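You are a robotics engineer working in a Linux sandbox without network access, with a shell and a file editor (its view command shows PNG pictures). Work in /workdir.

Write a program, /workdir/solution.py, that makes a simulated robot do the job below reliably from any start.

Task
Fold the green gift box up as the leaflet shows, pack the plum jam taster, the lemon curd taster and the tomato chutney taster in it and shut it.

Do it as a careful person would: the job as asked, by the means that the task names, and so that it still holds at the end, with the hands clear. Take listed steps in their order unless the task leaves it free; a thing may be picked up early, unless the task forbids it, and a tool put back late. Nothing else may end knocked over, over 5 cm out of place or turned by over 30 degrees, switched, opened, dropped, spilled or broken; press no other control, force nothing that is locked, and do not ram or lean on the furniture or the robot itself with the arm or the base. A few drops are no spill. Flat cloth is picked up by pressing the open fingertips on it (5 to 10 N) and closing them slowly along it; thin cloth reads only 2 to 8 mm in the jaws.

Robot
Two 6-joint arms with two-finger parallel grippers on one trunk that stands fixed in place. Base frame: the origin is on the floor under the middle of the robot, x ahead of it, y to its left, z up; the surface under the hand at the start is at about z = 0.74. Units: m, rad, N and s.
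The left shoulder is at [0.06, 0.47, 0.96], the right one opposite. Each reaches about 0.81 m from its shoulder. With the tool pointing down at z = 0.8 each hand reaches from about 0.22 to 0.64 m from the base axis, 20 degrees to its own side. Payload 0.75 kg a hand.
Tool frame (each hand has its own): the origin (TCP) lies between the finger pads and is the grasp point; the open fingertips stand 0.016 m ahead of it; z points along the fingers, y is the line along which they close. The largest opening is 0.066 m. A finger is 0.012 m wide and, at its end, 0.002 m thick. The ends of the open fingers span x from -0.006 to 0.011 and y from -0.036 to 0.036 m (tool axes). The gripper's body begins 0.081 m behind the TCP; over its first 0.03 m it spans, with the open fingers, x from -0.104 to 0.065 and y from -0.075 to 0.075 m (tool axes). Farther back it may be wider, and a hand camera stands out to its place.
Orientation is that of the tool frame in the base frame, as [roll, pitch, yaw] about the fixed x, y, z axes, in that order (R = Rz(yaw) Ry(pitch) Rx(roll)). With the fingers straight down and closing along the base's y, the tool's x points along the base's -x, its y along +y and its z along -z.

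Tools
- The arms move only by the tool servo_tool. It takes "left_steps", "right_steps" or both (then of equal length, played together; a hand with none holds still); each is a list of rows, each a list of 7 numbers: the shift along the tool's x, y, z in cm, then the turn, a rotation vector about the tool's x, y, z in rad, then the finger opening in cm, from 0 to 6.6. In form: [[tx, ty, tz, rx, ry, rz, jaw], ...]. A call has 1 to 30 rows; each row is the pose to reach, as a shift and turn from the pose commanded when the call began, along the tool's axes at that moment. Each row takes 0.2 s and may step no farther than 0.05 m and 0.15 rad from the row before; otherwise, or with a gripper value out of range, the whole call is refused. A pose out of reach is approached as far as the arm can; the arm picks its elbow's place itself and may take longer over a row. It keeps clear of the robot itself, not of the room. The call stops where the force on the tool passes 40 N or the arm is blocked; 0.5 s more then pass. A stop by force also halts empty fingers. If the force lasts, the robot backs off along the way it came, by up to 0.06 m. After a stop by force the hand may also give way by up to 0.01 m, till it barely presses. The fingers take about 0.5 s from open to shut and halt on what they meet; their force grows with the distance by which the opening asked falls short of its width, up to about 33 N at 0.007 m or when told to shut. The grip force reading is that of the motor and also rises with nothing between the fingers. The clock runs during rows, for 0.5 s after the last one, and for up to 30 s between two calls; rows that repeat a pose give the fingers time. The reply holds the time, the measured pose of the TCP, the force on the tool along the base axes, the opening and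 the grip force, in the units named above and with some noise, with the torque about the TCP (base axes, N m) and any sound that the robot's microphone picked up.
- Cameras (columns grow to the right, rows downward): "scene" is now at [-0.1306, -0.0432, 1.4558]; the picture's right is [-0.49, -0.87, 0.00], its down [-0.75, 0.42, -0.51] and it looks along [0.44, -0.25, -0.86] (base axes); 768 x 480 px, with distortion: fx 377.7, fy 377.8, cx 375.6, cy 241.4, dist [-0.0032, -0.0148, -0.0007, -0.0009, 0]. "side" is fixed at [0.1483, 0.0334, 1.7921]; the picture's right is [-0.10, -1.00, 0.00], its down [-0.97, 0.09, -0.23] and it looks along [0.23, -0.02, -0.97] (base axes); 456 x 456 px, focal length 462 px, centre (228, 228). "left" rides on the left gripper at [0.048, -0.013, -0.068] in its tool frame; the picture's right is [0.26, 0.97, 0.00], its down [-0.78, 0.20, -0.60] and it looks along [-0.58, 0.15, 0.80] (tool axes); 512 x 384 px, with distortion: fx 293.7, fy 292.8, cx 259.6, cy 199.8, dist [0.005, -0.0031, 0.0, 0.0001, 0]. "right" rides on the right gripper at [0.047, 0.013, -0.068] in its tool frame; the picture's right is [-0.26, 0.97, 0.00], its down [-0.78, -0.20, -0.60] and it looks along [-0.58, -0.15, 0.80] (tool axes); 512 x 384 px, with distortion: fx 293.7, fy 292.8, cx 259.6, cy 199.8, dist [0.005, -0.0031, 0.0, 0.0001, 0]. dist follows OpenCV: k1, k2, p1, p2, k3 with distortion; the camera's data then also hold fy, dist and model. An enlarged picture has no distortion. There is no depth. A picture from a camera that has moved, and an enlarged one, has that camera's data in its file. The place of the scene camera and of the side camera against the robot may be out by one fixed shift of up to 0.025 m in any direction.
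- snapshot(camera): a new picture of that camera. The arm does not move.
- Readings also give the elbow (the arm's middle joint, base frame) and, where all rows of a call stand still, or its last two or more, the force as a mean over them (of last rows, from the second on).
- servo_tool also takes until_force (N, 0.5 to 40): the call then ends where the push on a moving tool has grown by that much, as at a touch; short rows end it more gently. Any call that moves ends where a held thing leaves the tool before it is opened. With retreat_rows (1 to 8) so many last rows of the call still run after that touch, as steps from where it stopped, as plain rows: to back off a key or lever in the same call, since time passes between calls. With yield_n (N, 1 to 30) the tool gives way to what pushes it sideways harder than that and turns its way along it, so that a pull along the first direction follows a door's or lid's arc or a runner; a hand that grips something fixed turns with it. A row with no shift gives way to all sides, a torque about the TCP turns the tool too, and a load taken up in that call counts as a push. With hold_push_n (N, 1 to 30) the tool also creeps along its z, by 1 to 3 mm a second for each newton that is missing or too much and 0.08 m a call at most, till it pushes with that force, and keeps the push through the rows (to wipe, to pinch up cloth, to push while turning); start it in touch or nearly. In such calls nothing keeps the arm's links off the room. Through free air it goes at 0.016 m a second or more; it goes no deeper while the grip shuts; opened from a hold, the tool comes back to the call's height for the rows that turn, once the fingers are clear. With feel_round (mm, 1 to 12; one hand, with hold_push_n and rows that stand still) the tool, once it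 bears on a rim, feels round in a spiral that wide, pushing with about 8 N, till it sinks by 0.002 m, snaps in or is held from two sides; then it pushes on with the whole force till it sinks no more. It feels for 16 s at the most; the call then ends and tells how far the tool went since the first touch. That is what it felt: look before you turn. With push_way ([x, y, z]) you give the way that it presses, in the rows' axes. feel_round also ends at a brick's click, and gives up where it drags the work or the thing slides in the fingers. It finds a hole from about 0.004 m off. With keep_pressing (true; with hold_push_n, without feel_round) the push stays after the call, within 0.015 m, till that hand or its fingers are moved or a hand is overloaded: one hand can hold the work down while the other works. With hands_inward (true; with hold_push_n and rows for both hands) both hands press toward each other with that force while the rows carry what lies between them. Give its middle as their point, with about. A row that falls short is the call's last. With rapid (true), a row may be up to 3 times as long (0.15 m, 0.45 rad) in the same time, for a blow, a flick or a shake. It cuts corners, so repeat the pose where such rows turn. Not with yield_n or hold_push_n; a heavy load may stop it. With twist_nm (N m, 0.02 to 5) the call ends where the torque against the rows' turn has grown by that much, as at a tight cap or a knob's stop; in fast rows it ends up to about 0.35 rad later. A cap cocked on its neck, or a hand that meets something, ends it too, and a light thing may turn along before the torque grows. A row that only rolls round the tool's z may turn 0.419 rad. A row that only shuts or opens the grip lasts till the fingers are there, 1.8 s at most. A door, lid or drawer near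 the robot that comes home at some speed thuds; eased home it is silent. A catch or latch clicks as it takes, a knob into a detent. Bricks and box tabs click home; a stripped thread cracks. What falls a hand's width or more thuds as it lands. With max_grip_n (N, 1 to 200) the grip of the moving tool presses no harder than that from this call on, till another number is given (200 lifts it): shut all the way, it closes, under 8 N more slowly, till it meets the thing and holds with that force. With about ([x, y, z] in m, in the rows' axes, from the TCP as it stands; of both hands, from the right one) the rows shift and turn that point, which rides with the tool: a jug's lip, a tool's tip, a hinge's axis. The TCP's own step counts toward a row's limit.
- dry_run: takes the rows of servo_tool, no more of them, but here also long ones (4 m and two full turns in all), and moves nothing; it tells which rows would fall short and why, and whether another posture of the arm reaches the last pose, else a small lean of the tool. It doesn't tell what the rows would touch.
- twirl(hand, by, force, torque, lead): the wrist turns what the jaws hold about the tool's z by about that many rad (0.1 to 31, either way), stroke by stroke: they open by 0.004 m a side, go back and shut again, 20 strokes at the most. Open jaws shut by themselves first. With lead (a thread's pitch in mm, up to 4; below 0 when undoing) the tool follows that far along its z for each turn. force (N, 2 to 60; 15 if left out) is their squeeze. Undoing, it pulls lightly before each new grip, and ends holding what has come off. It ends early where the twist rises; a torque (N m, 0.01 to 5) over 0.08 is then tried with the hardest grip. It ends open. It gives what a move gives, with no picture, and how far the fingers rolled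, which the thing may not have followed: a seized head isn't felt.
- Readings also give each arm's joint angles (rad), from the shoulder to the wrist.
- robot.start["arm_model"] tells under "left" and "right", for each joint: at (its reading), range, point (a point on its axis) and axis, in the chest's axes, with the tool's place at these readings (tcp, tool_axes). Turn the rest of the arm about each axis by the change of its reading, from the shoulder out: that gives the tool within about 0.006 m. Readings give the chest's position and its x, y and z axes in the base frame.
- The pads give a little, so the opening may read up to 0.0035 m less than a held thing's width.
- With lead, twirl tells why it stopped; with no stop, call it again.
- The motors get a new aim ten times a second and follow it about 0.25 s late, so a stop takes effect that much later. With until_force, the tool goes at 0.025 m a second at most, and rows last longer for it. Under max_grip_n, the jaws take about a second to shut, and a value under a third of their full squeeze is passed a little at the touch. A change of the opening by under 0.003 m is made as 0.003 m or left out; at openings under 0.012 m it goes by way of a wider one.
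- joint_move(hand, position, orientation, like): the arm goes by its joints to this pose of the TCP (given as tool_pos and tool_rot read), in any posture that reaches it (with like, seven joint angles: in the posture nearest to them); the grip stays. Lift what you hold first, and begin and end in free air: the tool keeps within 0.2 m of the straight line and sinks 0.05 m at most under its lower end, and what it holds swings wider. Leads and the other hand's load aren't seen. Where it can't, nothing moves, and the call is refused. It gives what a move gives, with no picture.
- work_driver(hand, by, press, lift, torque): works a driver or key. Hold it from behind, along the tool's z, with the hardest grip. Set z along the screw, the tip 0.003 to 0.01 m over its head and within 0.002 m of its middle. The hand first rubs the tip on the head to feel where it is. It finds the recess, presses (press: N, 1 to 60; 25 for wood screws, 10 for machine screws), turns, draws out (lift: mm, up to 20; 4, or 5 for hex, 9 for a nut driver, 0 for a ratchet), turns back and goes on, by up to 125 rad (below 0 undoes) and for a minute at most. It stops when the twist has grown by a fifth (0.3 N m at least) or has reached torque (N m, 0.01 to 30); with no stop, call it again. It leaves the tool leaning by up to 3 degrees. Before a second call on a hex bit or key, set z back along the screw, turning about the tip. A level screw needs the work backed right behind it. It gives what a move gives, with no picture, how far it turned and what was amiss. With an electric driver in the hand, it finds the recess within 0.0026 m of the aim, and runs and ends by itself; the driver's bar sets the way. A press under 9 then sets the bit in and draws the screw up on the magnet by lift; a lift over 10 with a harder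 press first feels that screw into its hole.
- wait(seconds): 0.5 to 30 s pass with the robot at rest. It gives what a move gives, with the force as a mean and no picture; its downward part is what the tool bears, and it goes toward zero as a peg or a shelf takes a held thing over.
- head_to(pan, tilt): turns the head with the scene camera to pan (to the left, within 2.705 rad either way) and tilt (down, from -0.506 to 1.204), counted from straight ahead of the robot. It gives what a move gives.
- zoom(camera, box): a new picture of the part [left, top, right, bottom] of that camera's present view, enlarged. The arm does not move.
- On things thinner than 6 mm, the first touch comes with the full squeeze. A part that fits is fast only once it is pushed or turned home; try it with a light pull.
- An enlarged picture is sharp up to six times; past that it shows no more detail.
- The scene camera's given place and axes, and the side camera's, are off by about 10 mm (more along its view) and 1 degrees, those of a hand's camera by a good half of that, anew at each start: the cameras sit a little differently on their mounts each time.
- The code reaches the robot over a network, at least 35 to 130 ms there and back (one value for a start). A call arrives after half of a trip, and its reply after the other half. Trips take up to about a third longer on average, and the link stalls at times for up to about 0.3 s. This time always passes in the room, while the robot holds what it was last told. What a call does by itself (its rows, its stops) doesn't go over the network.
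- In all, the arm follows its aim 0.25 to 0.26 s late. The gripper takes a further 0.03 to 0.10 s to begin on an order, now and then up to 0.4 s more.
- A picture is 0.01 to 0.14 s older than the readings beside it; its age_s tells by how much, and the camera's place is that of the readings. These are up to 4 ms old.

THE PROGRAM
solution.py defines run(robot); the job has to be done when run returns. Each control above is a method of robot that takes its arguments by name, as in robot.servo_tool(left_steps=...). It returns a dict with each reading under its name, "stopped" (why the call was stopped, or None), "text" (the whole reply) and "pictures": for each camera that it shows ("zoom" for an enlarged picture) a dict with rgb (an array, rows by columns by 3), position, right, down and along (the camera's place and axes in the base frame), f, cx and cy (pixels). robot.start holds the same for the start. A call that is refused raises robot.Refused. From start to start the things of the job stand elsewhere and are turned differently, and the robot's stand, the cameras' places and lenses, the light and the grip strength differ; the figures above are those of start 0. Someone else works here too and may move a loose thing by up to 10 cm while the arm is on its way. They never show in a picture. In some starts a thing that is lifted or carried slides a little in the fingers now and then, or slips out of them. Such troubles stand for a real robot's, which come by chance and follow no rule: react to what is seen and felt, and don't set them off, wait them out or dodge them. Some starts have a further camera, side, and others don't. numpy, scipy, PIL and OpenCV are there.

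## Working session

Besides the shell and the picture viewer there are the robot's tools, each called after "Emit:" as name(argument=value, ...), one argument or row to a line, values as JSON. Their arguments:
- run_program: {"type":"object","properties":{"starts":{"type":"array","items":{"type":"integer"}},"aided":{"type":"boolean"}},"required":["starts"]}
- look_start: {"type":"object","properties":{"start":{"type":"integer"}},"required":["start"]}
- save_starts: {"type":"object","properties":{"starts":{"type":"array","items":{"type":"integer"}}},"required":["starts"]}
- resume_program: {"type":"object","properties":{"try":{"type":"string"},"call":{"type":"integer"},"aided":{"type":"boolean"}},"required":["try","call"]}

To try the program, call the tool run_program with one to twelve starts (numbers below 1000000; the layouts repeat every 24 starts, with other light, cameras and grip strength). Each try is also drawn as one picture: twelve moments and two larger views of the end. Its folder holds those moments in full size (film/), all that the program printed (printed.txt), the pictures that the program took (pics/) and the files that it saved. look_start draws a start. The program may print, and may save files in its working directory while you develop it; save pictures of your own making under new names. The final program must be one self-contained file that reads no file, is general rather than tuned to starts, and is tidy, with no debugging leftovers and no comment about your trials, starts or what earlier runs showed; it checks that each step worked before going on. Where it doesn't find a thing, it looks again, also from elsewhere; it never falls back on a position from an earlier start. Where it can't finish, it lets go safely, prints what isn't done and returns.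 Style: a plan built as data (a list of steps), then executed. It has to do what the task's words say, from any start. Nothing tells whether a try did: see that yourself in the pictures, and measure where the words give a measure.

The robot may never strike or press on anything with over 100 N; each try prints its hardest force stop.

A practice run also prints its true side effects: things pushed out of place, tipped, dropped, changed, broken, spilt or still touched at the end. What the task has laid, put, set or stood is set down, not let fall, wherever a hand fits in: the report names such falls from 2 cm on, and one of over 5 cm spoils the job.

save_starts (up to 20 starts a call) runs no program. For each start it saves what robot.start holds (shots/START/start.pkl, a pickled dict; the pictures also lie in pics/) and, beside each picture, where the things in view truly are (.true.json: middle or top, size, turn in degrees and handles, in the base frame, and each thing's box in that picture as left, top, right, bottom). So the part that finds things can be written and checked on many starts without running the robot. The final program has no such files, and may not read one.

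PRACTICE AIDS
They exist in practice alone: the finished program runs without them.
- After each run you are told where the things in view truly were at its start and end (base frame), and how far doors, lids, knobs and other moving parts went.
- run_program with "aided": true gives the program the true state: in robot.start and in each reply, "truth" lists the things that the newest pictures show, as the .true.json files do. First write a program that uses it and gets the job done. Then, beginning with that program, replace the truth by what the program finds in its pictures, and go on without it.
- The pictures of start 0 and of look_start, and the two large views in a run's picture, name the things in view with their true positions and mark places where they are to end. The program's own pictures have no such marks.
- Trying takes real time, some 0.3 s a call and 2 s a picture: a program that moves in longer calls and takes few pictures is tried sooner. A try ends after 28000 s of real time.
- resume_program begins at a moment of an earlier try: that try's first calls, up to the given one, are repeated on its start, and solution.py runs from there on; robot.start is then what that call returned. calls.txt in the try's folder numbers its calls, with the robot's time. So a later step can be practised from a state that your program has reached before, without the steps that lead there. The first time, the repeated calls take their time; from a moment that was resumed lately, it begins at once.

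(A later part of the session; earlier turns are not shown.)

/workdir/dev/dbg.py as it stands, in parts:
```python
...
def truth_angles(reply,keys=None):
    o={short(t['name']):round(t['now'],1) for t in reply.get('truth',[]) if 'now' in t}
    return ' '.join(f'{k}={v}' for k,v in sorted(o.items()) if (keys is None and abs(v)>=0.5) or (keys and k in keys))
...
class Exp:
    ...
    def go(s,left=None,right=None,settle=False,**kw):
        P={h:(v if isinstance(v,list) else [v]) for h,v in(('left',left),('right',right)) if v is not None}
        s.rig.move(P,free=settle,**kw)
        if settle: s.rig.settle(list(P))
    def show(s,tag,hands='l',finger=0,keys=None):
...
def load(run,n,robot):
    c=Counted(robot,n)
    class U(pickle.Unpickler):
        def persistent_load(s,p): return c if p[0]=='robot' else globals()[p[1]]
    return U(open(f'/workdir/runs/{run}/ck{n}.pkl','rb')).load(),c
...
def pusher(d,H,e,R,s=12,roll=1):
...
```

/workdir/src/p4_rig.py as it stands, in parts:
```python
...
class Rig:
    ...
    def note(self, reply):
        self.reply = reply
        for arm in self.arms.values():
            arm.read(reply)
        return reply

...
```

```bash
cd /workdir && cat src/p2_vision.py src/p3_box.py src/p5_find.py; for i in 19 20 21 22 23 24; do echo "--- e$i"; cat dev/e$i.py; done; cat dev/build.sh dev/off.py dev/mont.py
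```

```text
# ---------------------------------------------------------------- pictures

class View:
    """A picture with its camera; given is the camera's pose as the robot tells it."""

    def __init__(self, picture):
        self.rgb = picture["rgb"]
        axes = np.c_[picture["right"], picture["down"], picture["along"]]
        self.given = pose(spin(rotvec(axes)), 1000 * np.array(picture["position"]))
        self.pose = self.given
        self.focal = np.array([picture["f"], picture.get("fy", picture["f"])])
        self.centre = np.array([picture["cx"], picture["cy"]])
        self.dist = picture.get("dist")
        smooth = cv2.GaussianBlur(self.rgb.astype(np.float32), (0, 0), 0.8)
        self.smooth = smooth
        self.green = (smooth[..., 1] - smooth[..., 0]) / (smooth.sum(-1) + 40)
        self.bright = smooth.max(-1)

    def pixels(self, points):
        """Where points, given in the camera's axes, show."""
        xy = points[..., :2] / np.maximum(points[..., 2:], 1.0)
        if self.dist is not None:
            k1, k2, p1, p2, _ = self.dist
            x, y = xy[..., 0], xy[..., 1]
            r2 = np.minimum(x * x + y * y, 2)
            gain = 1 + k1 * r2 + k2 * r2 * r2
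            xy = np.stack([x * gain + 2 * p1 * x * y + p2 * (r2 + 2 * x * x),
                           y * gain + p1 * (r2 + 2 * y * y) + 2 * p2 * x * y], -1)
        return self.centre + self.focal * xy

    def project(self, points):
        return self.pixels(carry(inv(self.pose), points))

    def on_level(self, pixels, z):
        """The points at height z that show at these pixels."""
        xy = (np.asarray(pixels, float) - self.centre) / self.focal
        for _ in range(3):
            xy = xy + (pixels - self.pixels(np.insert(xy, 2, 1, -1))) / self.focal
        rays = np.insert(xy, 2, 1, -1) @ self.pose[:3, :3].T
        return self.pose[:3, 3] + rays * (z - self.pose[2, 3]) / rays[..., 2:]

    def normals(self, points, along, outward):
        """Pixels of edge points (camera axes) and the edges' outward normals in the picture."""
        at = self.pixels(points)
        tangent = self.pixels(points + 0.1 * along) - at
        normal = np.c_[tangent[:, 1], -tangent[:, 0]] / (norm(tangent, axis=1)[:, None] + 1e-9)
        side = np.sum(normal * (self.pixels(points + 0.1 * outward) - at), 1)
        return at, normal * np.where(side < 0, -1, 1)[:, None]


def find_edges(channel, at, normal, reach, rate):
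    """Search along each normal for the step that rate() likes best; gives its pixel and its score."""
    steps = np.arange(-reach - 3, reach + 3.1, 0.5)
    line = at[:, None] + steps[None, :, None] * normal[:, None]
    profile = map_coordinates(channel, [line[..., 1], line[..., 0]], order=1, cval=np.nan)
    inside, outside = profile[:, :-12], profile[:, 12:]
    score = np.nan_to_num(rate(inside, outside, profile[:, 8:-4] - profile[:, 4:-8]))
    score = score * np.exp(-0.5 * (steps[6:-6] / reach) ** 2)
    rows, best = np.arange(len(at)), score.argmax(1)
    window = profile[rows[:, None], best[:, None] + np.arange(13)]
    share = (window - window[:, -1:]) / (window[:, :1] - window[:, -1:] + 1e-9)
    shift = np.nan_to_num(steps[best] - 0.25 + 0.5 * np.clip(share, 0, 1).sum(1))
    return at + shift[:, None] * normal, score[rows, best]


def card_to_wood(inside, outside, step):
    return -step / 0.02 * ((inside > 0.03) & (outside < -0.045))


def finger_to_light(inside, outside, step):
    return step / (inside + outside + 10) / 0.08 * ((inside < 60) & (outside > 1.5 * inside + 15))


def finger_edges(width):
    """Points on the fingertips' outline as a hand's camera sees it, with directions along and outward."""
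    points, along, outward = [], [], []
    for side in (1, -1):
        outer = np.array([8.15, side * (width / 2 + 2.15), 16])
        inner = np.array([8.15, side * width / 2, 16])
        back = np.array([-1.6, side * width / 2, 16])
        for a, b, out, n in ((outer, outer + 34 * np.array([0.21, side * 0.42, -1]), (1, 0, 0.3), 14),
                             (inner, back, (0, -side, 0.3), 8),
                             (back, back + 34 * np.array([-0.35, side * 0.09, -1]), (-1, -side, 0), 14)):
            for t in np.linspace(0.12, 0.88, n):
                points.append(a + t * (b - a))
                along.append(unit(b - a))
                outward.append(out)
    return np.array(points), np.array(along), np.array(outward, float)


def fit_mount(views):
    """The true pose of a hand's camera in its tool frame, from the outline of its own fingers."""
    nominal = inv(inv(views[0].read_pose) @ views[0].given)
    models = [finger_edges(view.width) for view in views]
    prior, x = np.array([3.5, 3.5, 7, 0.007, 0.007, 0.007]), np.zeros(6)
    for reach in (45, 30, 20, 10, 6, 4, 3):
        M, seen = twist(x) @ nominal, []
        for view, (points, along, outward) in zip(views, models):
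            at, normal = view.normals(carry(M, points), along @ M[:3, :3].T, outward @ M[:3, :3].T)
            found, score = find_edges(view.bright, at, normal, reach, finger_to_light)
            seen.append((view, points[score > 1], found[score > 1], normal[score > 1]))

        def residual(x):
            M = twist(x) @ nominal
            return np.concatenate([np.sum((v.pixels(carry(M, p)) - f) * n, 1) for v, p, f, n in seen])

        x, _ = solve_robust(residual, x, prior, max(0.7, reach / 4), 2)
    if np.sum(np.abs(residual(x)) < 0.7) < 30 * len(views):
        raise Failed("the fingers do not show clearly in the hand's camera")
    return inv(twist(x) @ nominal)


# ---------------------------------------------------------------- the box

CARD = 3.0
LEFT, RIGHT = 1, -1


class Panel:
    """A piece of the blank, in the flat blank's frame: u toward the lid, v to the left, z up."""

    def __init__(self, parent, point, axis, outline):
        self.parent, self.axis = parent, np.array(axis, float)
        self.point = np.array([*point, CARD / 2])
        outline = np.array(outline, float)
        after = np.roll(outline, -1, 0)
        area = np.sum(outline[:, 0] * after[:, 1] - outline[:, 1] * after[:, 0])
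        self.outline = outline if area > 0 else outline[::-1]


def both_sides(half):
    return half + [(u, -v) for u, v in half[::-1]]


def make_panels():
    panels = {
        "floor": Panel(None, (0, 0), (0, 0, 0), both_sides([(-56.5, 93.2), (56.5, 93.2)])),
        "front": Panel("floor", (-56.5, 0), (0, 1, 0), both_sides(
            [(-110.7, 2.5), (-113.5, 7.2), (-120.5, 10), (-120.5, 90), (-56.5, 90)])),
        "back": Panel("floor", (56.5, 0), (0, -1, 0), both_sides([(56.5, 90), (121.6, 90)])),
        "lid": Panel("back", (121.6, 0), (0, -1, 0), both_sides([(121.6, 82.2), (230.7, 82.2)])),
        "flap": Panel("lid", (230.7, 0), (0, -1, 0), both_sides(
            [(230.7, 77), (267.7, 77), (276, 75.3), (283.3, 70.6), (288, 63.4), (289.7, 55)])),
    }
    for side, name in ((LEFT, "left "), (RIGHT, "right ")):
        def add(key, parent, v, outline):
            panels[name + key] = Panel(parent, (0, side * v), (side, 0, 0), [(a, side * b) for a, b in outline])

        add("front ear", "front", 90, [(-118.5, 90), (-116.5, 117), (-102, 141.5), (-63.5, 141.5), (-60, 138), (-60, 90)])
        add("back ear", "back", 90, [(119.5, 90), (117.5, 117), (103, 141.5), (63.5, 141.5), (60, 138), (60, 90)])
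        add("outer", "floor", 93.2, [(-57.5, 93.2), (-57.5, 158.3), (57.5, 158.3), (57.5, 93.2)])
        add("top", name + "outer", 158.3, [(-53.5, 158.3), (-53.5, 165.1), (53.5, 165.1), (53.5, 158.3)])
        add("inner", name + "top", 165.1, [(-53.5, 165.1), (-51.3, 226.7), (51.3, 226.7), (53.5, 165.1)])
        add("wing", "lid", 82.2, [(124, 82.2), (125, 90), (129, 100), (136, 110), (146, 120), (159, 130),
                                  (170, 137.5), (204.5, 137.5), (224.5, 82.2)])
    return panels


PANELS = make_panels()


def within(outline, points):
    """Which points lie in a polygon."""
    a, b = outline, np.roll(outline, -1, 0)
    u, v = points[:, :1], points[:, 1:2]
    crossed = ((a[:, 1] > v) != (b[:, 1] > v)) & (
        u < a[:, 0] + (v - a[:, 1]) * (b[:, 0] - a[:, 0]) / (b[:, 1] - a[:, 1] + 1e-12))
    return crossed.sum(1) % 2 == 1


def rim_points(panel, step=4.0):
    """Points round a panel with the rim's direction and outward normal."""
    points, along = [], []
    for a, b in zip(panel.outline, np.roll(panel.outline, -1, 0)):
        count = int(round(norm(b - a) / step))
        for t in (np.arange(count) + 0.5) / max(count, 1):
            points.append([*(a + t * (b - a)), CARD])
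            along.append([*unit(b - a), 0])
    along = np.array(along)
    return np.array(points), along, np.cross(along, (0, 0, 1))


def blank_rim():
    """The part of the flat blank's rim that has bare table beside it."""
    points, along, outward = (np.vstack(part) for part in zip(*map(rim_points, PANELS.values())))
    covered = np.any([within(panel.outline, points + d * outward) for panel in PANELS.values() for d in (1, 4, 8)], 0)
    tabs = (np.abs(points[:, 1]) > 226) & (np.abs(np.abs(points[:, 0]) - 29) < 14)
    keep = ~covered & ~tabs
    return points[keep], along[keep], outward[keep]


BLANK_RIM = blank_rim()


def fit_blank(view, T, reaches=(40, 30, 20, 12, 8, 5, 3, 3)):
    """Refine T, the flat blank's pose in the camera's axes; also gives the rim points that were found."""
    points, along, outward = BLANK_RIM
    depth = norm(T[:3, 3])
    x, prior = np.zeros(6), np.array([15, 15, 15, 0.04, 0.04, 0.04])
    for reach in reaches:
        M = twist(x) @ T
        in_camera = carry(M, points)
        at, normal = view.normals(in_camera, along @ M[:3, :3].T, outward @ M[:3, :3].T)
        found, score = find_edges(view.green, at, normal, reach, card_to_wood)
        good = (score > 1) & (in_camera[:, 2] > 0.1 * depth)
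        seen = points[good], found[good], normal[good]

        def residual(x):
            return np.sum((view.pixels(carry(twist(x) @ T, seen[0])) - seen[1]) * seen[2], 1)

        x, _ = solve_robust(residual, x, prior, max(0.7, reach / 3))
    close = np.abs(residual(x)) < 1.2
    return twist(x) @ T, tuple(part[close] for part in seen)


def calibrate(arms, views, guess):
    """Fit the arms' joint errors and the blank's place to the hands' pictures of the flat blank."""
    spread = np.r_[[0.015] * 6, 1e-6, 0.0007, 0.002, 0.006, 0.006, 0.01]
    prior = np.r_[8, 8, 1.0, 0.02, np.tile(spread, len(arms))]
    for arm in arms:
        for view in views[arm.name]:
            view.load = arm.weight(view.q)

    def unpack(x):
        return guess @ twist([x[0], x[1], x[2], 0, 0, x[3]]), x[4:].reshape(-1, 2, 6)

    def residual(x):
        blank, errors = unpack(x)
        parts = []
        for arm, (offset, droop) in zip(arms, errors):
            for view in views[arm.name]:
                camera = arm.chain(view.q + offset + droop * view.load)[0] @ arm.mount
                points, found, normal = view.rim
                parts.append(np.sum((view.pixels(carry(inv(camera) @ blank, points)) - found) * normal, 1) / 6)
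        return np.concatenate(parts)

    x = np.zeros(len(prior))
    for scale in (3, 1, 0.5):
        x, _ = solve_robust(residual, x, prior, scale)
    blank, errors = unpack(x)
    for arm, (offset, droop) in zip(arms, errors):
        arm.offset, arm.droop = offset, droop
    return blank, 6 * np.median(np.abs(residual(x)))


# ---------------------------------------------------------------- finding things

class Chart:
    """The level z as a view shows it, seen from straight above."""

    def __init__(self, view, z, low, high, step):
        self.low, self.step = np.array(low, float), step
        x, y = np.meshgrid(np.arange(low[0], high[0], step), np.arange(low[1], high[1], step))
        self.points = np.stack([x, y, np.full_like(x, z)], -1)
        self.pixels = view.project(self.points).astype(np.float32)

    def sample(self, image):
        return cv2.remap(image.astype(np.float32), self.pixels[..., 0], self.pixels[..., 1], cv2.INTER_LINEAR)


def find_blank(view):
    """Rough pose of the flat blank, or None."""
    chart = Chart(view, TABLE + CARD, (-200, -650), (1000, 850), 5.0)
    lit = view.bright > 50
    evidence = chart.sample(1.0 * (lit & (view.green > 0.03)) - (lit & (view.green < -0.045)))
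    half, best = 64, (0, None)
    for yaw in np.arange(-180, 180, 3.0):
        shape = np.zeros((2 * half + 1, 2 * half + 1), np.uint8)
        for panel in PANELS.values():
            corners = panel.outline @ flat_pose(0, 0, yaw)[:2, :2].T / chart.step + half
            cv2.fillPoly(shape, [np.int32(16 * corners)], 1, shift=4)
        pattern = 2.0 * shape - cv2.dilate(shape, np.ones((9, 9), np.uint8))
        _, score, _, corner = cv2.minMaxLoc(cv2.matchTemplate(evidence, pattern.astype(np.float32), cv2.TM_CCORR))
        if score / shape.sum() > best[0]:
            best = score / shape.sum(), flat_pose(*(chart.low + chart.step * (np.array(corner) + half)), yaw)
    return best[1] if best[0] > 0.5 else None
--- e19
def run(robot):
    d,robot=load('028_start0',62,robot)
    K=('bw','l','tf','llw','lbe')
    sh=lambda t: d.show(t,'l',33,K)
    def S(al,v=90,h=2.6,r=50,tilt=50,f=0):
        dd=np.array([cosd(al),0,sind(al)]); n=np.array([-sind(al),0,cosd(al)])
        return d.aim(np.array([56.5,v,0])+r*dd+h*n,toward(tilt,-90),(0,1,0),66,33,push=(0,-f,0))
    d.go(left=[S(0,120,4),S(0),S(0,f=2)],pace=8); sh('in')
    for al in (10,25,40,52):
        d.go(left=[S(al,f=2)],pace=6); sh(f'lift{al}')
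    d.look((90,60,40),130)
    d.go(left=[S(25),S(10,100),S(10,160),S(12,190,110)],pace=10); sh('off')
    save(d,robot,'hooked')
    sh=lambda t: d.show(t,'l',0,K)
    d.rig.travel('left',sweep(d,90,7,195,h=-110).pose)
    d.go(left=[sweep(d,90,9,165,h=7)],settle=True); sh('beside')
    d.go(left=[sweep(d,90,9,115,h=7)],pace=10); sh('in')
    for al,v,t in((20,95,54),(35,80,58),(50,72,60),(70,72,60),(90,72,60),(105,72,60)):
        d.go(left=[sweep(d,88,al,v,t,h=5)],pace=8); sh(f's{al}')
        if al in(35,105): d.look((60,0,80),200)
    d.go(left=[sweep(d,88,80,72,60,h=5),sweep(d,88,55,72,60,h=5),sweep(d,88,40,90,60,h=5),sweep(d,88,40,170,60,h=5)],pace=12); sh('off')
    save(d,robot,'raised')
--- e20
def run(robot):
    d,robot=load('029_start0',69,robot)
    K=('bw','l','tf','llw','lbe')
    sh=lambda t: d.show(t,'l',d.rig.arms['left'].width/2,K)
    S=lambda *a,**k: fork(d,*a,**k)
    d.go(left=[S(0,160,20),S(0,150,5)],settle=True); sh('beside')
    d.go(left=[S(0,100,4),S(0,70,4)],pace=10); sh('in')
    for al,t,f in((20,62,1),(35,66,3),(50,70,4),(70,70,5),(90,70,5),(100,70,6),(110,70,6)):
        d.go(left=[S(al,72,-2,tilt=t,f=f)],pace=6); sh(f's{al}')
        if al in(50,110): d.look((60,0,80),200)
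    d.go(left=[S(al,72,-3,tilt=70,roll=60) for al in(95,75,55,42)]+[S(42,170,-3,tilt=66,roll=45)],pace=10); sh('off')
    save(d,robot,'raised')
--- e21
def run(robot):
    d,robot=load('030_start0',84,robot)
    lift(d,'right'); lift(d,'left'); true_box(d)
    turn2(d,flat_pose(378,212,0)); away(d); true_box(d); relocate(d); save(d,robot,'moved')
    pin(d,(10,-115),P=24,tilt=32,jaw=50); save(d,robot,'pinned')
    K=('fw','lfe','rfe')
    L=arc(d,(-56.5,-15+45),(-1,0),tilt=8)
    sh=lambda t: d.show(t,'l',d.rig.arms['left'].width/2,K)
    R=64;F=6
    d.rig.travel('left',L(R+5,0,h=130).pose)
    d.go(left=[L(R+5,0,h=8)],settle=True); d.look((-60,0,0),160)
    d.go(left=L(R+5,0),pace=3); sh('land')
    d.go(left=[L(R,0,h=0.3),L(R,0,1,7),L(R,0,1,7),L(R,0,F,7)],pace=2,ease=0.004); sh('seat')
    d.go(left=[L(R,al,F) for al in (6,12,20,30,40,50)],pace=5,ease=0.005); sh('up')
    d.go(left=[L(R,48),L(R+8,35),L(R+9,15),L(R+7,0,h=5)],pace=8); sh('off')
    P=lambda a: L(64,a,dz=-12) if a<70 else L(52,a,tilt=np.interp(a,(70,150),(8,25)),jaw=np.interp(a,(70,150),(66,35)))
    for rng in((20,30,45,60),(75,90),(105,120),(135,),(150,),(165,),(175,),(160,140,120,105,90,75,60)):
        d.go(left=[P(a) for a in rng],pace=8); sh(str(rng[-1]))
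    d.go(left=L(64,60,dz=90)); sh('end'); save(d,robot,'front'); d.look((0,0,30),240)
--- e22
def run(robot):
    d,robot=load('031_start0',103,robot)
    K=('fw','lfe','rfe')
    L=arc(d,(-55.5,35),(-1,0),tilt=8,roll=-1)
    sh=lambda t: d.show(t,'l',-d.rig.arms["left"].width/2,K)
    R=64;F=3
    d.rig.travel('left',L(R+5,0,h=130).pose)
    d.go(left=[L(R+5,0,h=8)],settle=True); d.look((-60,0,0),160)
    d.go(left=L(R+5,0,h=0.5),pace=3); sh('land')
    d.go(left=[L(R,0,h=0.8),L(R,0,0,2,h=0.5),L(R,0,F,2,h=0.5)],pace=2,ease=0.004); sh('seat')
    d.go(left=[L(R,al,F) for al in (6,12,20)],pace=5,ease=0.005); sh('up')
    d.go(left=[L(R,al,F) for al in (30,40)],pace=5,ease=0.005); sh('up')
    d.go(left=[L(R,38),L(R+8,25),L(R+10,10),L(R+9,0,h=4)],pace=8); sh('off'); true_box(d); save(d,robot,'hooked')
    Q=pusher(d,(-56.5,60),(-1,0),64,roll=-1)
    P=lambda a: Q(a,tilt=np.interp(a,(70,150),(15,20)),jaw=np.interp(a,(70,150),(66,40)))
    for rng in((12,20,30,45,60),(75,90),(105,120),(135,),(150,),(165,),(175,),(160,140,120,105,90,75,60)):
        d.go(left=[P(a) for a in rng],pace=8); sh(str(rng[-1]))
    d.go(left=L(64,60,dz=90)); sh('end'); save(d,robot,'front'); d.look((0,0,30),240)
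--- e23
def run(robot):
    d,robot=load('031_start0',97,robot)
    pin(d,(30,-62),P=24,tilt=40,jaw=22,az=80); save(d,robot,'pinned')
    K=('fw','lfe','rfe')
    L=arc(d,(-56.5,-40),(-1,0),tilt=8,roll=-1)
    sh=lambda t: d.show(t,'l',-d.rig.arms["left"].width/2,K)
    R=64;F=5
    d.rig.travel('left',L(R+5,0,h=130).pose)
    d.go(left=[L(R+5,0,h=8)],settle=True); d.look((-60,0,0),160)
    d.go(left=L(R+5,0,h=0.3),pace=3); sh('land')
    d.go(left=[L(R,0,h=0.6),L(R,0,0,2,h=0.3),L(R,0,F,2,h=0.3)],pace=2,ease=0.004); sh('seat')
    d.go(left=[L(R,al,F) for al in (6,12,20)],pace=5,ease=0.005); sh('up')
    d.go(left=[L(R,al,F) for al in (30,40,50)],pace=5,ease=0.005); sh('up')
    d.go(left=[L(R,48),L(R+8,25),L(R+10,10),L(R+9,0,h=8)],pace=8); sh('off'); save(d,robot,'hooked')
    Q=pusher(d,(-56.5,62),(-1,0),64,roll=-1)
    P=lambda a,out=0: Q(a,tilt=np.interp(a,(70,150),(15,20)),jaw=np.interp(a,(70,150),(66,40)),out=out)
    for rng in((12,20,30,45,60),(75,90),(105,120),(135,),(150,),(165,),(175,),(160,140,120,105,90,75,60)):
        d.go(left=([P(12,10)] if rng[0]==12 else [])+[P(a) for a in rng],pace=8); sh(str(rng[-1]))
    d.go(left=L(64,60,dz=90)); sh('end'); save(d,robot,'front'); d.look((0,0,30),240)
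--- e24
def run(robot):
    d,robot=load('034_start0',114,robot)
    K=('fw','lfe','rfe')
    sh=lambda t: d.show(t,'l',-d.rig.arms["left"].width/2,K)
    Q=pusher(d,(-55,40),(-1,0),64,roll=-1,s=8)
    P=lambda a,out=0,f=0: Q(a,tilt=np.interp(a,(70,150),(15,20)),jaw=np.interp(a,(70,150),(66,40)),out=out,f=f)
    d.go(left=[P(12,10)]+[P(a) for a in (12,20,30,45,60,75,90,105,120,130)],pace=8); sh('130')
    T=d.rig.arms['right'].goal
    d.go(right=[Aim(T),Aim(pose(p=(0,0,10))@T),Aim(pose(p=(10,-60,100))@T)],pace=15); sh('unpinned'); save(d,robot,'130')
    for a in(135,140,145,150,155,160,165,170,175):
        d.go(left=P(a),pace=8); sh(str(a))
        if d.rig.arms['left'].force[2]>24: break
    d.look((-20,0,20),170)
    d.go(left=[P(a) for a in (140,120,105,90,75,60)],pace=8); sh('back')
    lift(d,'left'); sh('end'); save(d,robot,'front'); d.look((0,0,30),240)
#!/bin/bash
cd /workdir; cat src/p[1-8]*.py dev/dbg.py dev/$1 > solution.py; python3 -c "import solution"
import pickle,json,sys
exec(''.join(open(f'/workdir/src/{f}').read() for f in sorted(__import__('os').listdir('/workdir/src')) if f[0]=='p' and f[1] in '12345678'))
exec(open('/workdir/dev/dbg.py').read())
S=lambda k: pickle.load(open(f'/workdir/shots/{k}/start.pkl','rb'))
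def TR(k):
    o={}
    for c in('scene','side','left','right'):
        try:
            for t in json.load(open(f'/workdir/shots/{k}/pics/000_{c}.true.json'))['things']: o[t['name']]=t
        except FileNotFoundError: pass
    return o
import sys
from PIL import Image, ImageDraw
import numpy as np
def mont(out, files, cols=2, w=None):
    ims=[Image.open(f).convert('RGB') for f in files]
    if w: ims=[i.resize((w,int(i.height*w/i.width)),Image.LANCZOS) for i in ims]
    W=max(i.width for i in ims); H=max(i.height for i in ims)
    rows=(len(ims)+cols-1)//cols
    M=Image.new('RGB',(W*cols,H*rows))
    for k,(i,f) in enumerate(zip(ims,files)):
        M.paste(i,((k%cols)*W,(k//cols)*H))
        d=ImageDraw.Draw(M); d.rectangle([(k%cols)*W,(k//cols)*H,(k%cols)*W+7*len(f.split('/')[-1]),(k//cols)*H+12],fill='black'); d.text(((k%cols)*W+2,(k//cols)*H),f.split('/')[-1],fill='yellow')
    M.save(out)
if __name__=='__main__':
    mont(sys.argv[1],sys.argv[4:],int(sys.argv[2]),int(sys.argv[3]) or None)
```

View /workdir/start0/pics/000_scene.png

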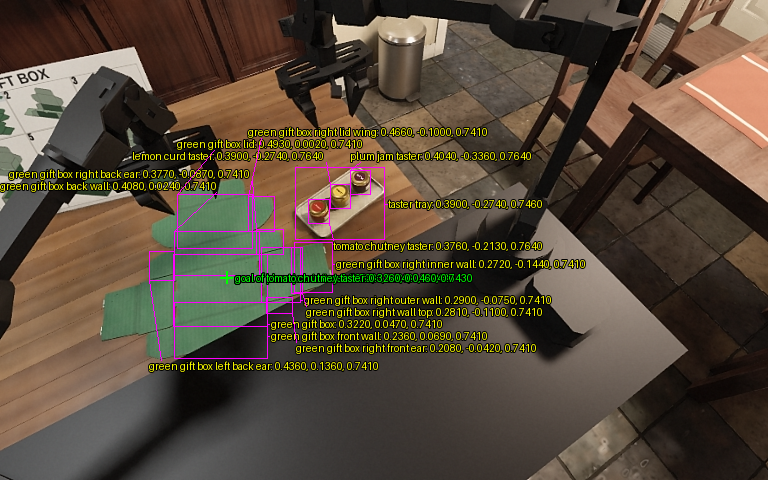

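```bash
cd /workdir && ls runs | tail -5; ls runs/035_start0 runs/035_start0/pics runs/035_start0/film; cat runs/035_start0/printed.txt; ls pics | head -50
```

```text
031_start0
032_start0
033_start0
034_start0
035_start0
runs/035_start0:
calls.txt
ck117.pkl
ck128.pkl
film
film.png
pics
printed.txt
solution.py

runs/035_start0/film:
00_167s.png
01_167s.png
02_177s.png
03_177s.png
04_188s.png
05_188s.png
06_198s.png
07_198s.png
08_209s.png
09_209s.png
10_215s.png
11_215s.png

runs/035_start0/pics:
164_zoom.json
164_zoom.png
168_zoom.json
168_zoom.png
130 l goal[-20  40  45] at[-21.8  38.7  44.4] F[-4  2  3] | box [ 2 -2  1] 0 0 fw=128.5 lfe=0.0 rfe=-1.7
unpinned l goal[-20  40  45] at[-19.3  38.5  44.7] F[-3  0  3] | box [ 7 -1  1] -1 0 fw=126.0 lfe=0.0 rfe=-1.4
CK 117 130
135 l goal[-17  40  42] at[-16.3  39.3  42.3] F[-3  0  3] | box [ 9 -1  1] -1 0 fw=128.6 lfe=0.0 rfe=-1.4
140 l goal[-13  40  39] at[-12.6  39.7  39.6] F[-3  2  4] | box [12 -1  1] -1 0 fw=130.4 lfe=0.0 rfe=-1.4
145 l goal[-11  40  35] at[-9.4 39.3 36. ] F[-3  2  7] | box [12 -1  1] -1 0 fw=135.9 lfe=-0.7 rfe=-1.5
150 l goal[-7 40 31] at[-5.3 39.3 33.8] F[-4  2  9] | box [14 -1  1] -2 0 fw=139.2 lfe=-5.1 rfe=-5.1
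155 l goal[-5 40 27] at[-1.3 37.7 31.9] F[-5  3 14] | box [17 -3  1] -3 0 fw=141.2 lfe=-7.7 rfe=-7.7
160 l goal[-3 40 22] at[ 0.2 37.7 30.1] F[-9  5 20] | box [17 -3  1] -3 0 fw=143.8 lfe=-12.5 rfe=-12.5
165 l goal[-1 40 17] at[ 4.6 36.1 28.5] F[-6  4 20] | box [20 -5  1] -3 0 fw=145.9 lfe=-18.5 rfe=-18.5
170 l goal[ 0 40 13] at[ 6.1 35.8 27.3] F[-11   6  28] | box [20 -5  1] -3 0 fw=148.2 lfe=-23.9 rfe=-23.9
back l goal[-85  40  49] at[-85.3  39.8  50.7] F[ 2 -1 -1] | box [33 -7  1] -5 0 fw=84.6 lfe=-9.5 rfe=-9.5
end l goal[-90  40 188] at[-91.7  38.4 189.7] F[ 1  0 -2] | box [33 -7  1] -5 0 fw=84.6 lfe=-9.5 rfe=-9.5
CK 128 front
a.png
b.png
blank_raw.png
charts.png
m.png
m0.png
m1.png
m2.png
m3.png
```

View /workdir/runs/035_start0/pics/168_zoom.png

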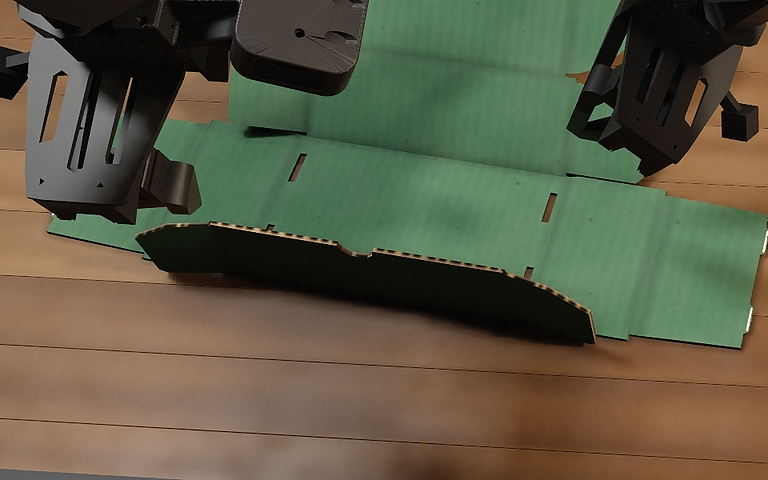

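View /workdir/runs/035_start0/film.png

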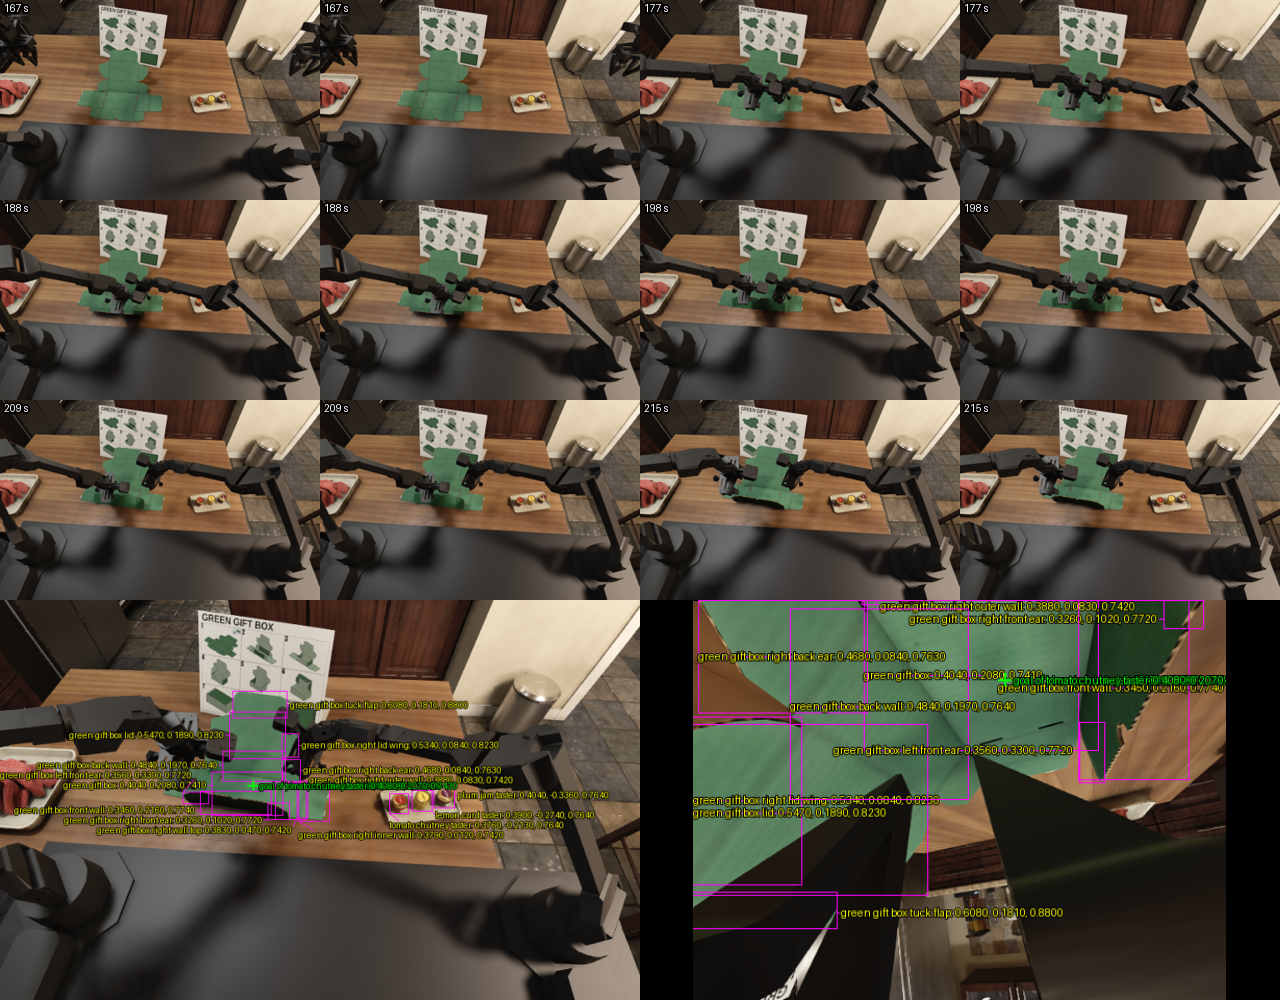

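```bash
cd /workdir && cat > dev/e25.py <<'EOF'
def run(robot):
    d,robot=load('034_start0',114,robot)
    K=('fw','lfe','rfe')
    sh=lambda t: d.show(t,'l',-d.rig.arms["left"].width/2,K)
    Q=pusher(d,(-55,40),(-1,0),64,roll=-1,s=8)
    P=lambda a,out=0,f=0: Q(a,tilt=np.interp(a,(70,150),(15,20)),jaw=np.interp(a,(70,150),(66,40)),out=out,f=f)
    def cyc(lo,top,dwell,lo2):
        d.go(left=[P(a) for a in np.linspace(lo,top,8)],pace=8); sh(f'top{top}')
        if dwell: d.rig.note(robot.wait(seconds=dwell)); sh(f'dwell{dwell}')
        d.go(left=[P(a) for a in np.linspace(top,lo2,6)],pace=8); sh('rel')
    d.go(left=[P(12,10),P(12)],pace=8)
    cyc(12,70,0,20); cyc(20,100,0,35); cyc(35,100,0,35); cyc(35,100,25,35); cyc(35,128,0,50); cyc(50,128,25,50)
    d.rig.note(robot.wait(seconds=25)); sh('later')
EOF
dev/build.sh e25.py
```

```text
(no output)
```

Emit:
resume_program(
  try="034_start0",
  call=114,
  aided=true,
)

```text
start 0: the program ran to its end; ended at 309 s after 16 calls; force stops 0; side effects: gift is still touched; picture: runs/036_start0/film.png
truly, at the start (base frame, m): green gift box middle [0.322, 0.047, 0.741], turned -105.0 degrees; plum jam taster middle [0.404, -0.336, 0.764], turned 13.0 degrees; green gift box inside top [0.326, 0.046, 0.743], turned -105.0 degrees; lemon curd taster middle [0.39, -0.274, 0.764], turned 13.0 degrees; tomato chutney taster middle [0.376, -0.213, 0.764], turned 13.0 degrees; green gift box back wall middle [0.408, 0.024, 0.741], turned to -0.0 degrees (shut 90.0, open 0.0); green gift box right back ear middle [0.377, -0.087, 0.741], turned to 0.0 degrees (shut 90.0, open 0.0); green gift box right outer wall middle [0.29, -0.075, 0.741], turned to -0.0 degrees (shut 90.0, open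 0.0); taster tray middle [0.39, -0.274, 0.746], turned 13.0 degrees; green gift box right wall top middle [0.281, -0.11, 0.741], turned to 0.0 degrees (shut 90.0, open 0.0); green gift box front wall middle [0.236, 0.069, 0.741], turned to 0.0 degrees (shut 90.0, open 0.0); green gift box lid middle [0.493, 0.002, 0.741], turned to -0.0 degrees (shut 90.0, open 0.0); green gift box right front ear middle [0.208, -0.042, 0.741], turned to -0.0 degrees (shut 90.0, open 0.0); green gift box right lid wing middle [0.466, -0.1, 0.741], turned to 0.0 degrees (shut 90.0, open 0.0); green gift box right inner wall middle [0.272, -0.144, 0.741], turned to 0.0 degrees (shut 90.0, open 0.0); green gift box left back ear middle [0.436, 0.136, 0.741], turned to 0.0 degrees (shut 90.0, open 0.0)
truly, at the end (base frame, m): green gift box middle [0.373, 0.213, 0.741], turned -92.0 degrees; plum jam taster middle [0.404, -0.336, 0.764], turned 13.0 degrees; green gift box inside top [0.377, 0.213, 0.743], turned -92.0 degrees; lemon curd taster middle [0.39, -0.274, 0.764], turned 13.0 degrees; tomato chutney taster middle [0.376, -0.213, 0.764], turned 13.0 degrees; green gift box front wall middle [0.308, 0.216, 0.773], turned to 74.7 degrees (shut 90.0, open 0.0); green gift box right outer wall middle [0.368, 0.087, 0.742], turned to 0.0 degrees (shut 90.0, open 0.0); green gift box right back ear middle [0.448, 0.095, 0.763], turned to 0.1 degrees (shut 90.0, open 0.0); green gift box left front ear middle [0.313, 0.33, 0.772], turned to 0.0 degrees (shut 90.0, open 0.0); green gift box back wall middle [0.453, 0.21, 0.764], turned to 43.7 degrees (shut 90.0, open 0.0); green gift box right wall top middle [0.367, 0.051, 0.742], turned to 0.3 degrees (shut 90.0, open 0.0);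 green gift box right front ear middle [0.304, 0.101, 0.772], turned to 0.0 degrees (shut 90.0, open 0.0); green gift box left outer wall middle [0.378, 0.339, 0.741], turned to -0.0 degrees (shut 90.0, open 0.0); green gift box right inner wall middle [0.365, 0.016, 0.742], turned to -0.0 degrees (shut 90.0, open 0.0); green gift box right lid wing middle [0.513, 0.101, 0.824], turned to -0.8 degrees (shut 90.0, open 0.0); green gift box lid middle [0.517, 0.207, 0.824], turned to -0.2 degrees (shut 90.0, open 0.0)
truly, parts that move: green gift box back wall turns from 90 (shut) to 0 (open) degrees: -0 at the start, -0 to 43.7 on the way, 43.7 at the end; green gift box right back ear turns from 90 (shut) to 0 (open) degrees: 0 at the start, 0 to 0.1 on the way, 0.1 at the end; green gift box right outer wall turns from 90 (shut) to 0 (open) degrees: -0 at the start, -0 to -0 on the way, 0 at the end; green gift box right wall top turns from 90 (shut) to 0 (open) degrees: 0 at the start, 0 to 0.3 on the way, 0.3 at the end; green gift box front wall turns from 90 (shut) to 0 (open) degrees: 0 at the start, 0 to 126.3 on the way, 74.7 at the end; green gift box lid turns from 90 (shut) to 0 (open) degrees: -0 at the start, -0.2 to -0 on the way, -0.2 at the end; green gift box right front ear turns from 90 (shut) to 0 (open) degrees: -0 at the start, -0 to -0 on the way, 0 at the end; green gift box right lid wing turns from 90 (shut) to 0 (open) degrees: 0 at the start, -0.8 to 0 on the way, -0.8 at the end
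top70 l goal[-76  40  54] at[-80.9  39.5  52.4] F[-5  2  1] | box [ 1 -2  1] 0 0 fw=65.4 lfe=0.0 rfe=0.0
rel l goal[-113   40   15] at[-111.8   39.7   15.8] F[ 0 -1  2] | box [ 1 -2  1] 0 0 fw=30.9 lfe=0.0 rfe=0.0
top100 l goal[-47  40  57] at[-51.3  38.2  54.8] F[-4  0  2] | box [ 1 -2  1] 0 0 fw=95.4 lfe=0.0 rfe=0.0
rel l goal[-105   40   30] at[-105.3   39.8   29. ] F[0 0 1] | box [ 1 -2  1] 0 0 fw=46.9 lfe=0.0 rfe=0.0
top100 l goal[-47  40  57] at[-51.5  38.4  55.6] F[-6  2  2] | box [ 1 -2  1] 0 0 fw=95.0 lfe=0.0 rfe=0.0
rel l goal[-105   40   30] at[-104.9   40.6   30.4] F[1 0 2] | box [ 1 -2  1] 0 0 fw=49.1 lfe=0.0 rfe=0.0
top100 l goal[-47  40  57] at[-51.3  38.3  56.2] F[-5  2  2] | box [ 1 -2  1] 0 0 fw=95.1 lfe=0.0 rfe=0.0
dwell25 l goal[-47  40  57] at[-48.3  38.5  56.1] F[-4  1  1] | box [ 2 -3  1] 0 0 fw=97.5 lfe=0.0 rfe=0.0
rel l goal[-105   40   30] at[-104.6   40.3   28.7] F[1 1 1] | box [ 2 -3  1] 0 0 fw=56.6 lfe=0.0 rfe=0.0
top128 l goal[-22  40  47] at[-23.   38.8  48.1] F[-4  2  4] | box [ 2 -3  1] 0 0 fw=125.2 lfe=0.0 rfe=0.0
rel l goal[-94  40  42] at[-94.3  39.1  40.7] F[ 1 -1  1] | box [ 2 -3  1] 0 0 fw=64.1 lfe=0.0 rfe=0.0
top128 l goal[-22  40  47] at[-23.7  38.2  46.4] F[-3  0  3] | box [ 2 -3  1] 0 0 fw=125.3 lfe=0.0 rfe=0.0
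dwell25 l goal[-21  40  47] at[-22.7  38.1  45.6] F[-3  0  2] | box [ 2 -3  1] 0 0 fw=126.3 lfe=0.0 rfe=0.0
rel l goal[-94  40  42] at[-92.6  40.6  42. ] F[0 0 2] | box [ 2 -3  1] 0 0 fw=74.7 lfe=0.0 rfe=0.0
later l goal[-94  40  42] at[-95.   42.4  39.6] F[0 0 1] | box [ 2 -3  1] 0 0 fw=74.7 lfe=0.0 rfe=0.0
```

```bash
cd /workdir && cat > dev/e26.py <<'EOF'
def run(robot):
    d,robot=load('034_start0',114,robot)
    K=('fw',)
    sh=lambda t: print(t,truth_angles(d.rig.reply,K),d.rig.reply['time'],end=' | ')
    Q=pusher(d,(-55,40),(-1,0),64,roll=-1,s=8)
    P=lambda a,out=0,f=0: Q(a,tilt=np.interp(a,(70,150),(15,20)),jaw=np.interp(a,(70,150),(66,40)),out=out,f=f)
    def cyc(lo,top,dwell,lo2):
        d.go(left=[P(a) for a in np.linspace(lo,top,8)],pace=8); sh(f'top{top}')
        while dwell>0: d.rig.note(robot.wait(seconds=min(dwell,30))); dwell-=30
        sh(f'dwell')
        d.go(left=[P(a) for a in np.linspace(top,lo2,6)],pace=8); sh('rel'); print()
    d.go(left=[P(12,10),P(12)],pace=8)
    cyc(12,110,0,35); cyc(35,110,3,35); cyc(35,110,6,35); cyc(35,110,12,35); cyc(35,110,30,35); cyc(35,110,60,40); cyc(40,110,120,40); cyc(40,110,240,40)
    cyc(40,128,120,55)
EOF
dev/build.sh e26.py
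```

```text
(no output)
```

Emit:
resume_program(
  try="034_start0",
  call=114,
  aided=true,
)

```text
start 0: the program ran to its end; ended at 857 s after 41 calls; force stops 0; side effects: gift is still touched; picture: runs/037_start0/film.png
truly, at the start (base frame, m): green gift box middle [0.322, 0.047, 0.741], turned -105.0 degrees; plum jam taster middle [0.404, -0.336, 0.764], turned 13.0 degrees; green gift box inside top [0.326, 0.046, 0.743], turned -105.0 degrees; lemon curd taster middle [0.39, -0.274, 0.764], turned 13.0 degrees; tomato chutney taster middle [0.376, -0.213, 0.764], turned 13.0 degrees; green gift box back wall middle [0.408, 0.024, 0.741], turned to -0.0 degrees (shut 90.0, open 0.0); green gift box right back ear middle [0.377, -0.087, 0.741], turned to 0.0 degrees (shut 90.0, open 0.0); green gift box right outer wall middle [0.29, -0.075, 0.741], turned to -0.0 degrees (shut 90.0, open 0.0); taster tray middle [0.39, -0.274, 0.746], turned 13.0 degrees; green gift box right wall top middle [0.281, -0.11, 0.741], turned to 0.0 degrees (shut 90.0, open 0.0); green gift box front wall middle [0.236, 0.069, 0.741], turned to 0.0 degrees (shut 90.0, open 0.0); green gift box lid middle [0.493, 0.002, 0.741], turned to -0.0 degrees (shut 90.0, open 0.0); green gift box right front ear middle [0.208, -0.042, 0.741], turned to -0.0 degrees (shut 90.0, open 0.0); green gift box right lid wing middle [0.466, -0.1, 0.741], turned to 0.0 degrees (shut 90.0, open 0.0); green gift box right inner wall middle [0.272, -0.144, 0.741], turned to 0.0 degrees (shut 90.0, open 0.0); green gift box left back ear middle [0.436, 0.136, 0.741], turned to 0.0 degrees (shut 90.0, open 0.0)
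truly, at the end (base frame, m): green gift box middle [0.376, 0.212, 0.741], turned -93.0 degrees; plum jam taster middle [0.404, -0.336, 0.764], turned 13.0 degrees; green gift box inside top [0.38, 0.212, 0.743], turned -93.0 degrees; lemon curd taster middle [0.39, -0.274, 0.764], turned 13.0 degrees; tomato chutney taster middle [0.376, -0.213, 0.764], turned 13.0 degrees; green gift box front wall middle [0.312, 0.216, 0.773], turned to 75.3 degrees (shut 90.0, open 0.0); green gift box right outer wall middle [0.369, 0.086, 0.741], turned to 0.0 degrees (shut 90.0, open 0.0); green gift box right back ear middle [0.449, 0.093, 0.763], turned to 0.1 degrees (shut 90.0, open 0.0); green gift box left front ear middle [0.318, 0.33, 0.772], turned to 0.0 degrees (shut 90.0, open 0.0); green gift box back wall middle [0.456, 0.207, 0.764], turned to 43.6 degrees (shut 90.0, open 0.0); green gift box right wall top middle [0.367, 0.05, 0.742], turned to 0.2 degrees (shut 90.0, open 0.0); green gift box right front ear middle [0.305, 0.101, 0.772], turned to 0.0 degrees (shut 90.0, open 0.0); green gift box right inner wall middle [0.365, 0.015, 0.742], turned to -0.0 degrees (shut 90.0, open 0.0); green gift box left outer wall middle [0.383, 0.338, 0.741], turned to -0.0 degrees (shut 90.0, open 0.0); green gift box right lid wing middle [0.514, 0.098, 0.824], turned to -0.7 degrees (shut 90.0, open 0.0); green gift box lid middle [0.52, 0.204, 0.824], turned to -0.3 degrees (shut 90.0, open 0.0)
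truly, parts that move: green gift box back wall turns from 90 (shut) to 0 (open) degrees: -0 at the start, -0 to 43.7 on the way, 43.6 at the end; green gift box right back ear turns from 90 (shut) to 0 (open) degrees: 0 at the start, 0 to 0.1 on the way, 0.1 at the end; green gift box right outer wall turns from 90 (shut) to 0 (open) degrees: -0 at the start, -0 to -0 on the way, 0 at the end; green gift box right wall top turns from 90 (shut) to 0 (open) degrees: 0 at the start, 0 to 0.3 on the way, 0.2 at the end; green gift box front wall turns from 90 (shut) to 0 (open) degrees: 0 at the start, 0 to 127.1 on the way, 75.3 at the end; green gift box lid turns from 90 (shut) to 0 (open) degrees: -0 at the start, -0.3 to -0 on the way, -0.3 at the end; green gift box right front ear turns from 90 (shut) to 0 (open) degrees: -0 at the start, -0 to -0 on the way, 0 at the end; green gift box right lid wing turns from 90 (shut) to 0 (open) degrees: 0 at the start, -0.8 to 0 on the way, -0.7 at the end
top110 fw=108.4 197.3 | dwell fw=108.4 197.3 | rel fw=53.5 200.4 | 
top110 fw=106.2 204.0 | dwell fw=106.9 207.6 | rel fw=59.9 210.8 | 
top110 fw=108.6 214.9 | dwell fw=109.1 221.5 | rel fw=63.5 224.7 | 
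top110 fw=106.1 228.2 | dwell fw=108.0 240.8 | rel fw=63.5 244.0 | 
top110 fw=108.0 247.6 | dwell fw=109.5 278.2 | rel fw=64.1 281.4 | 
top110 fw=107.1 285.5 | dwell fw=108.7 346.6 | rel fw=64.1 349.4 | 
top110 fw=106.2 352.4 | dwell fw=109.0 474.6 | rel fw=64.1 477.4 | 
top110 fw=104.5 480.4 | dwell fw=106.9 724.9 | rel fw=64.1 727.7 | 
top128 fw=125.2 731.8 | dwell fw=127.1 854.1 | rel fw=75.3 857.0 |
```

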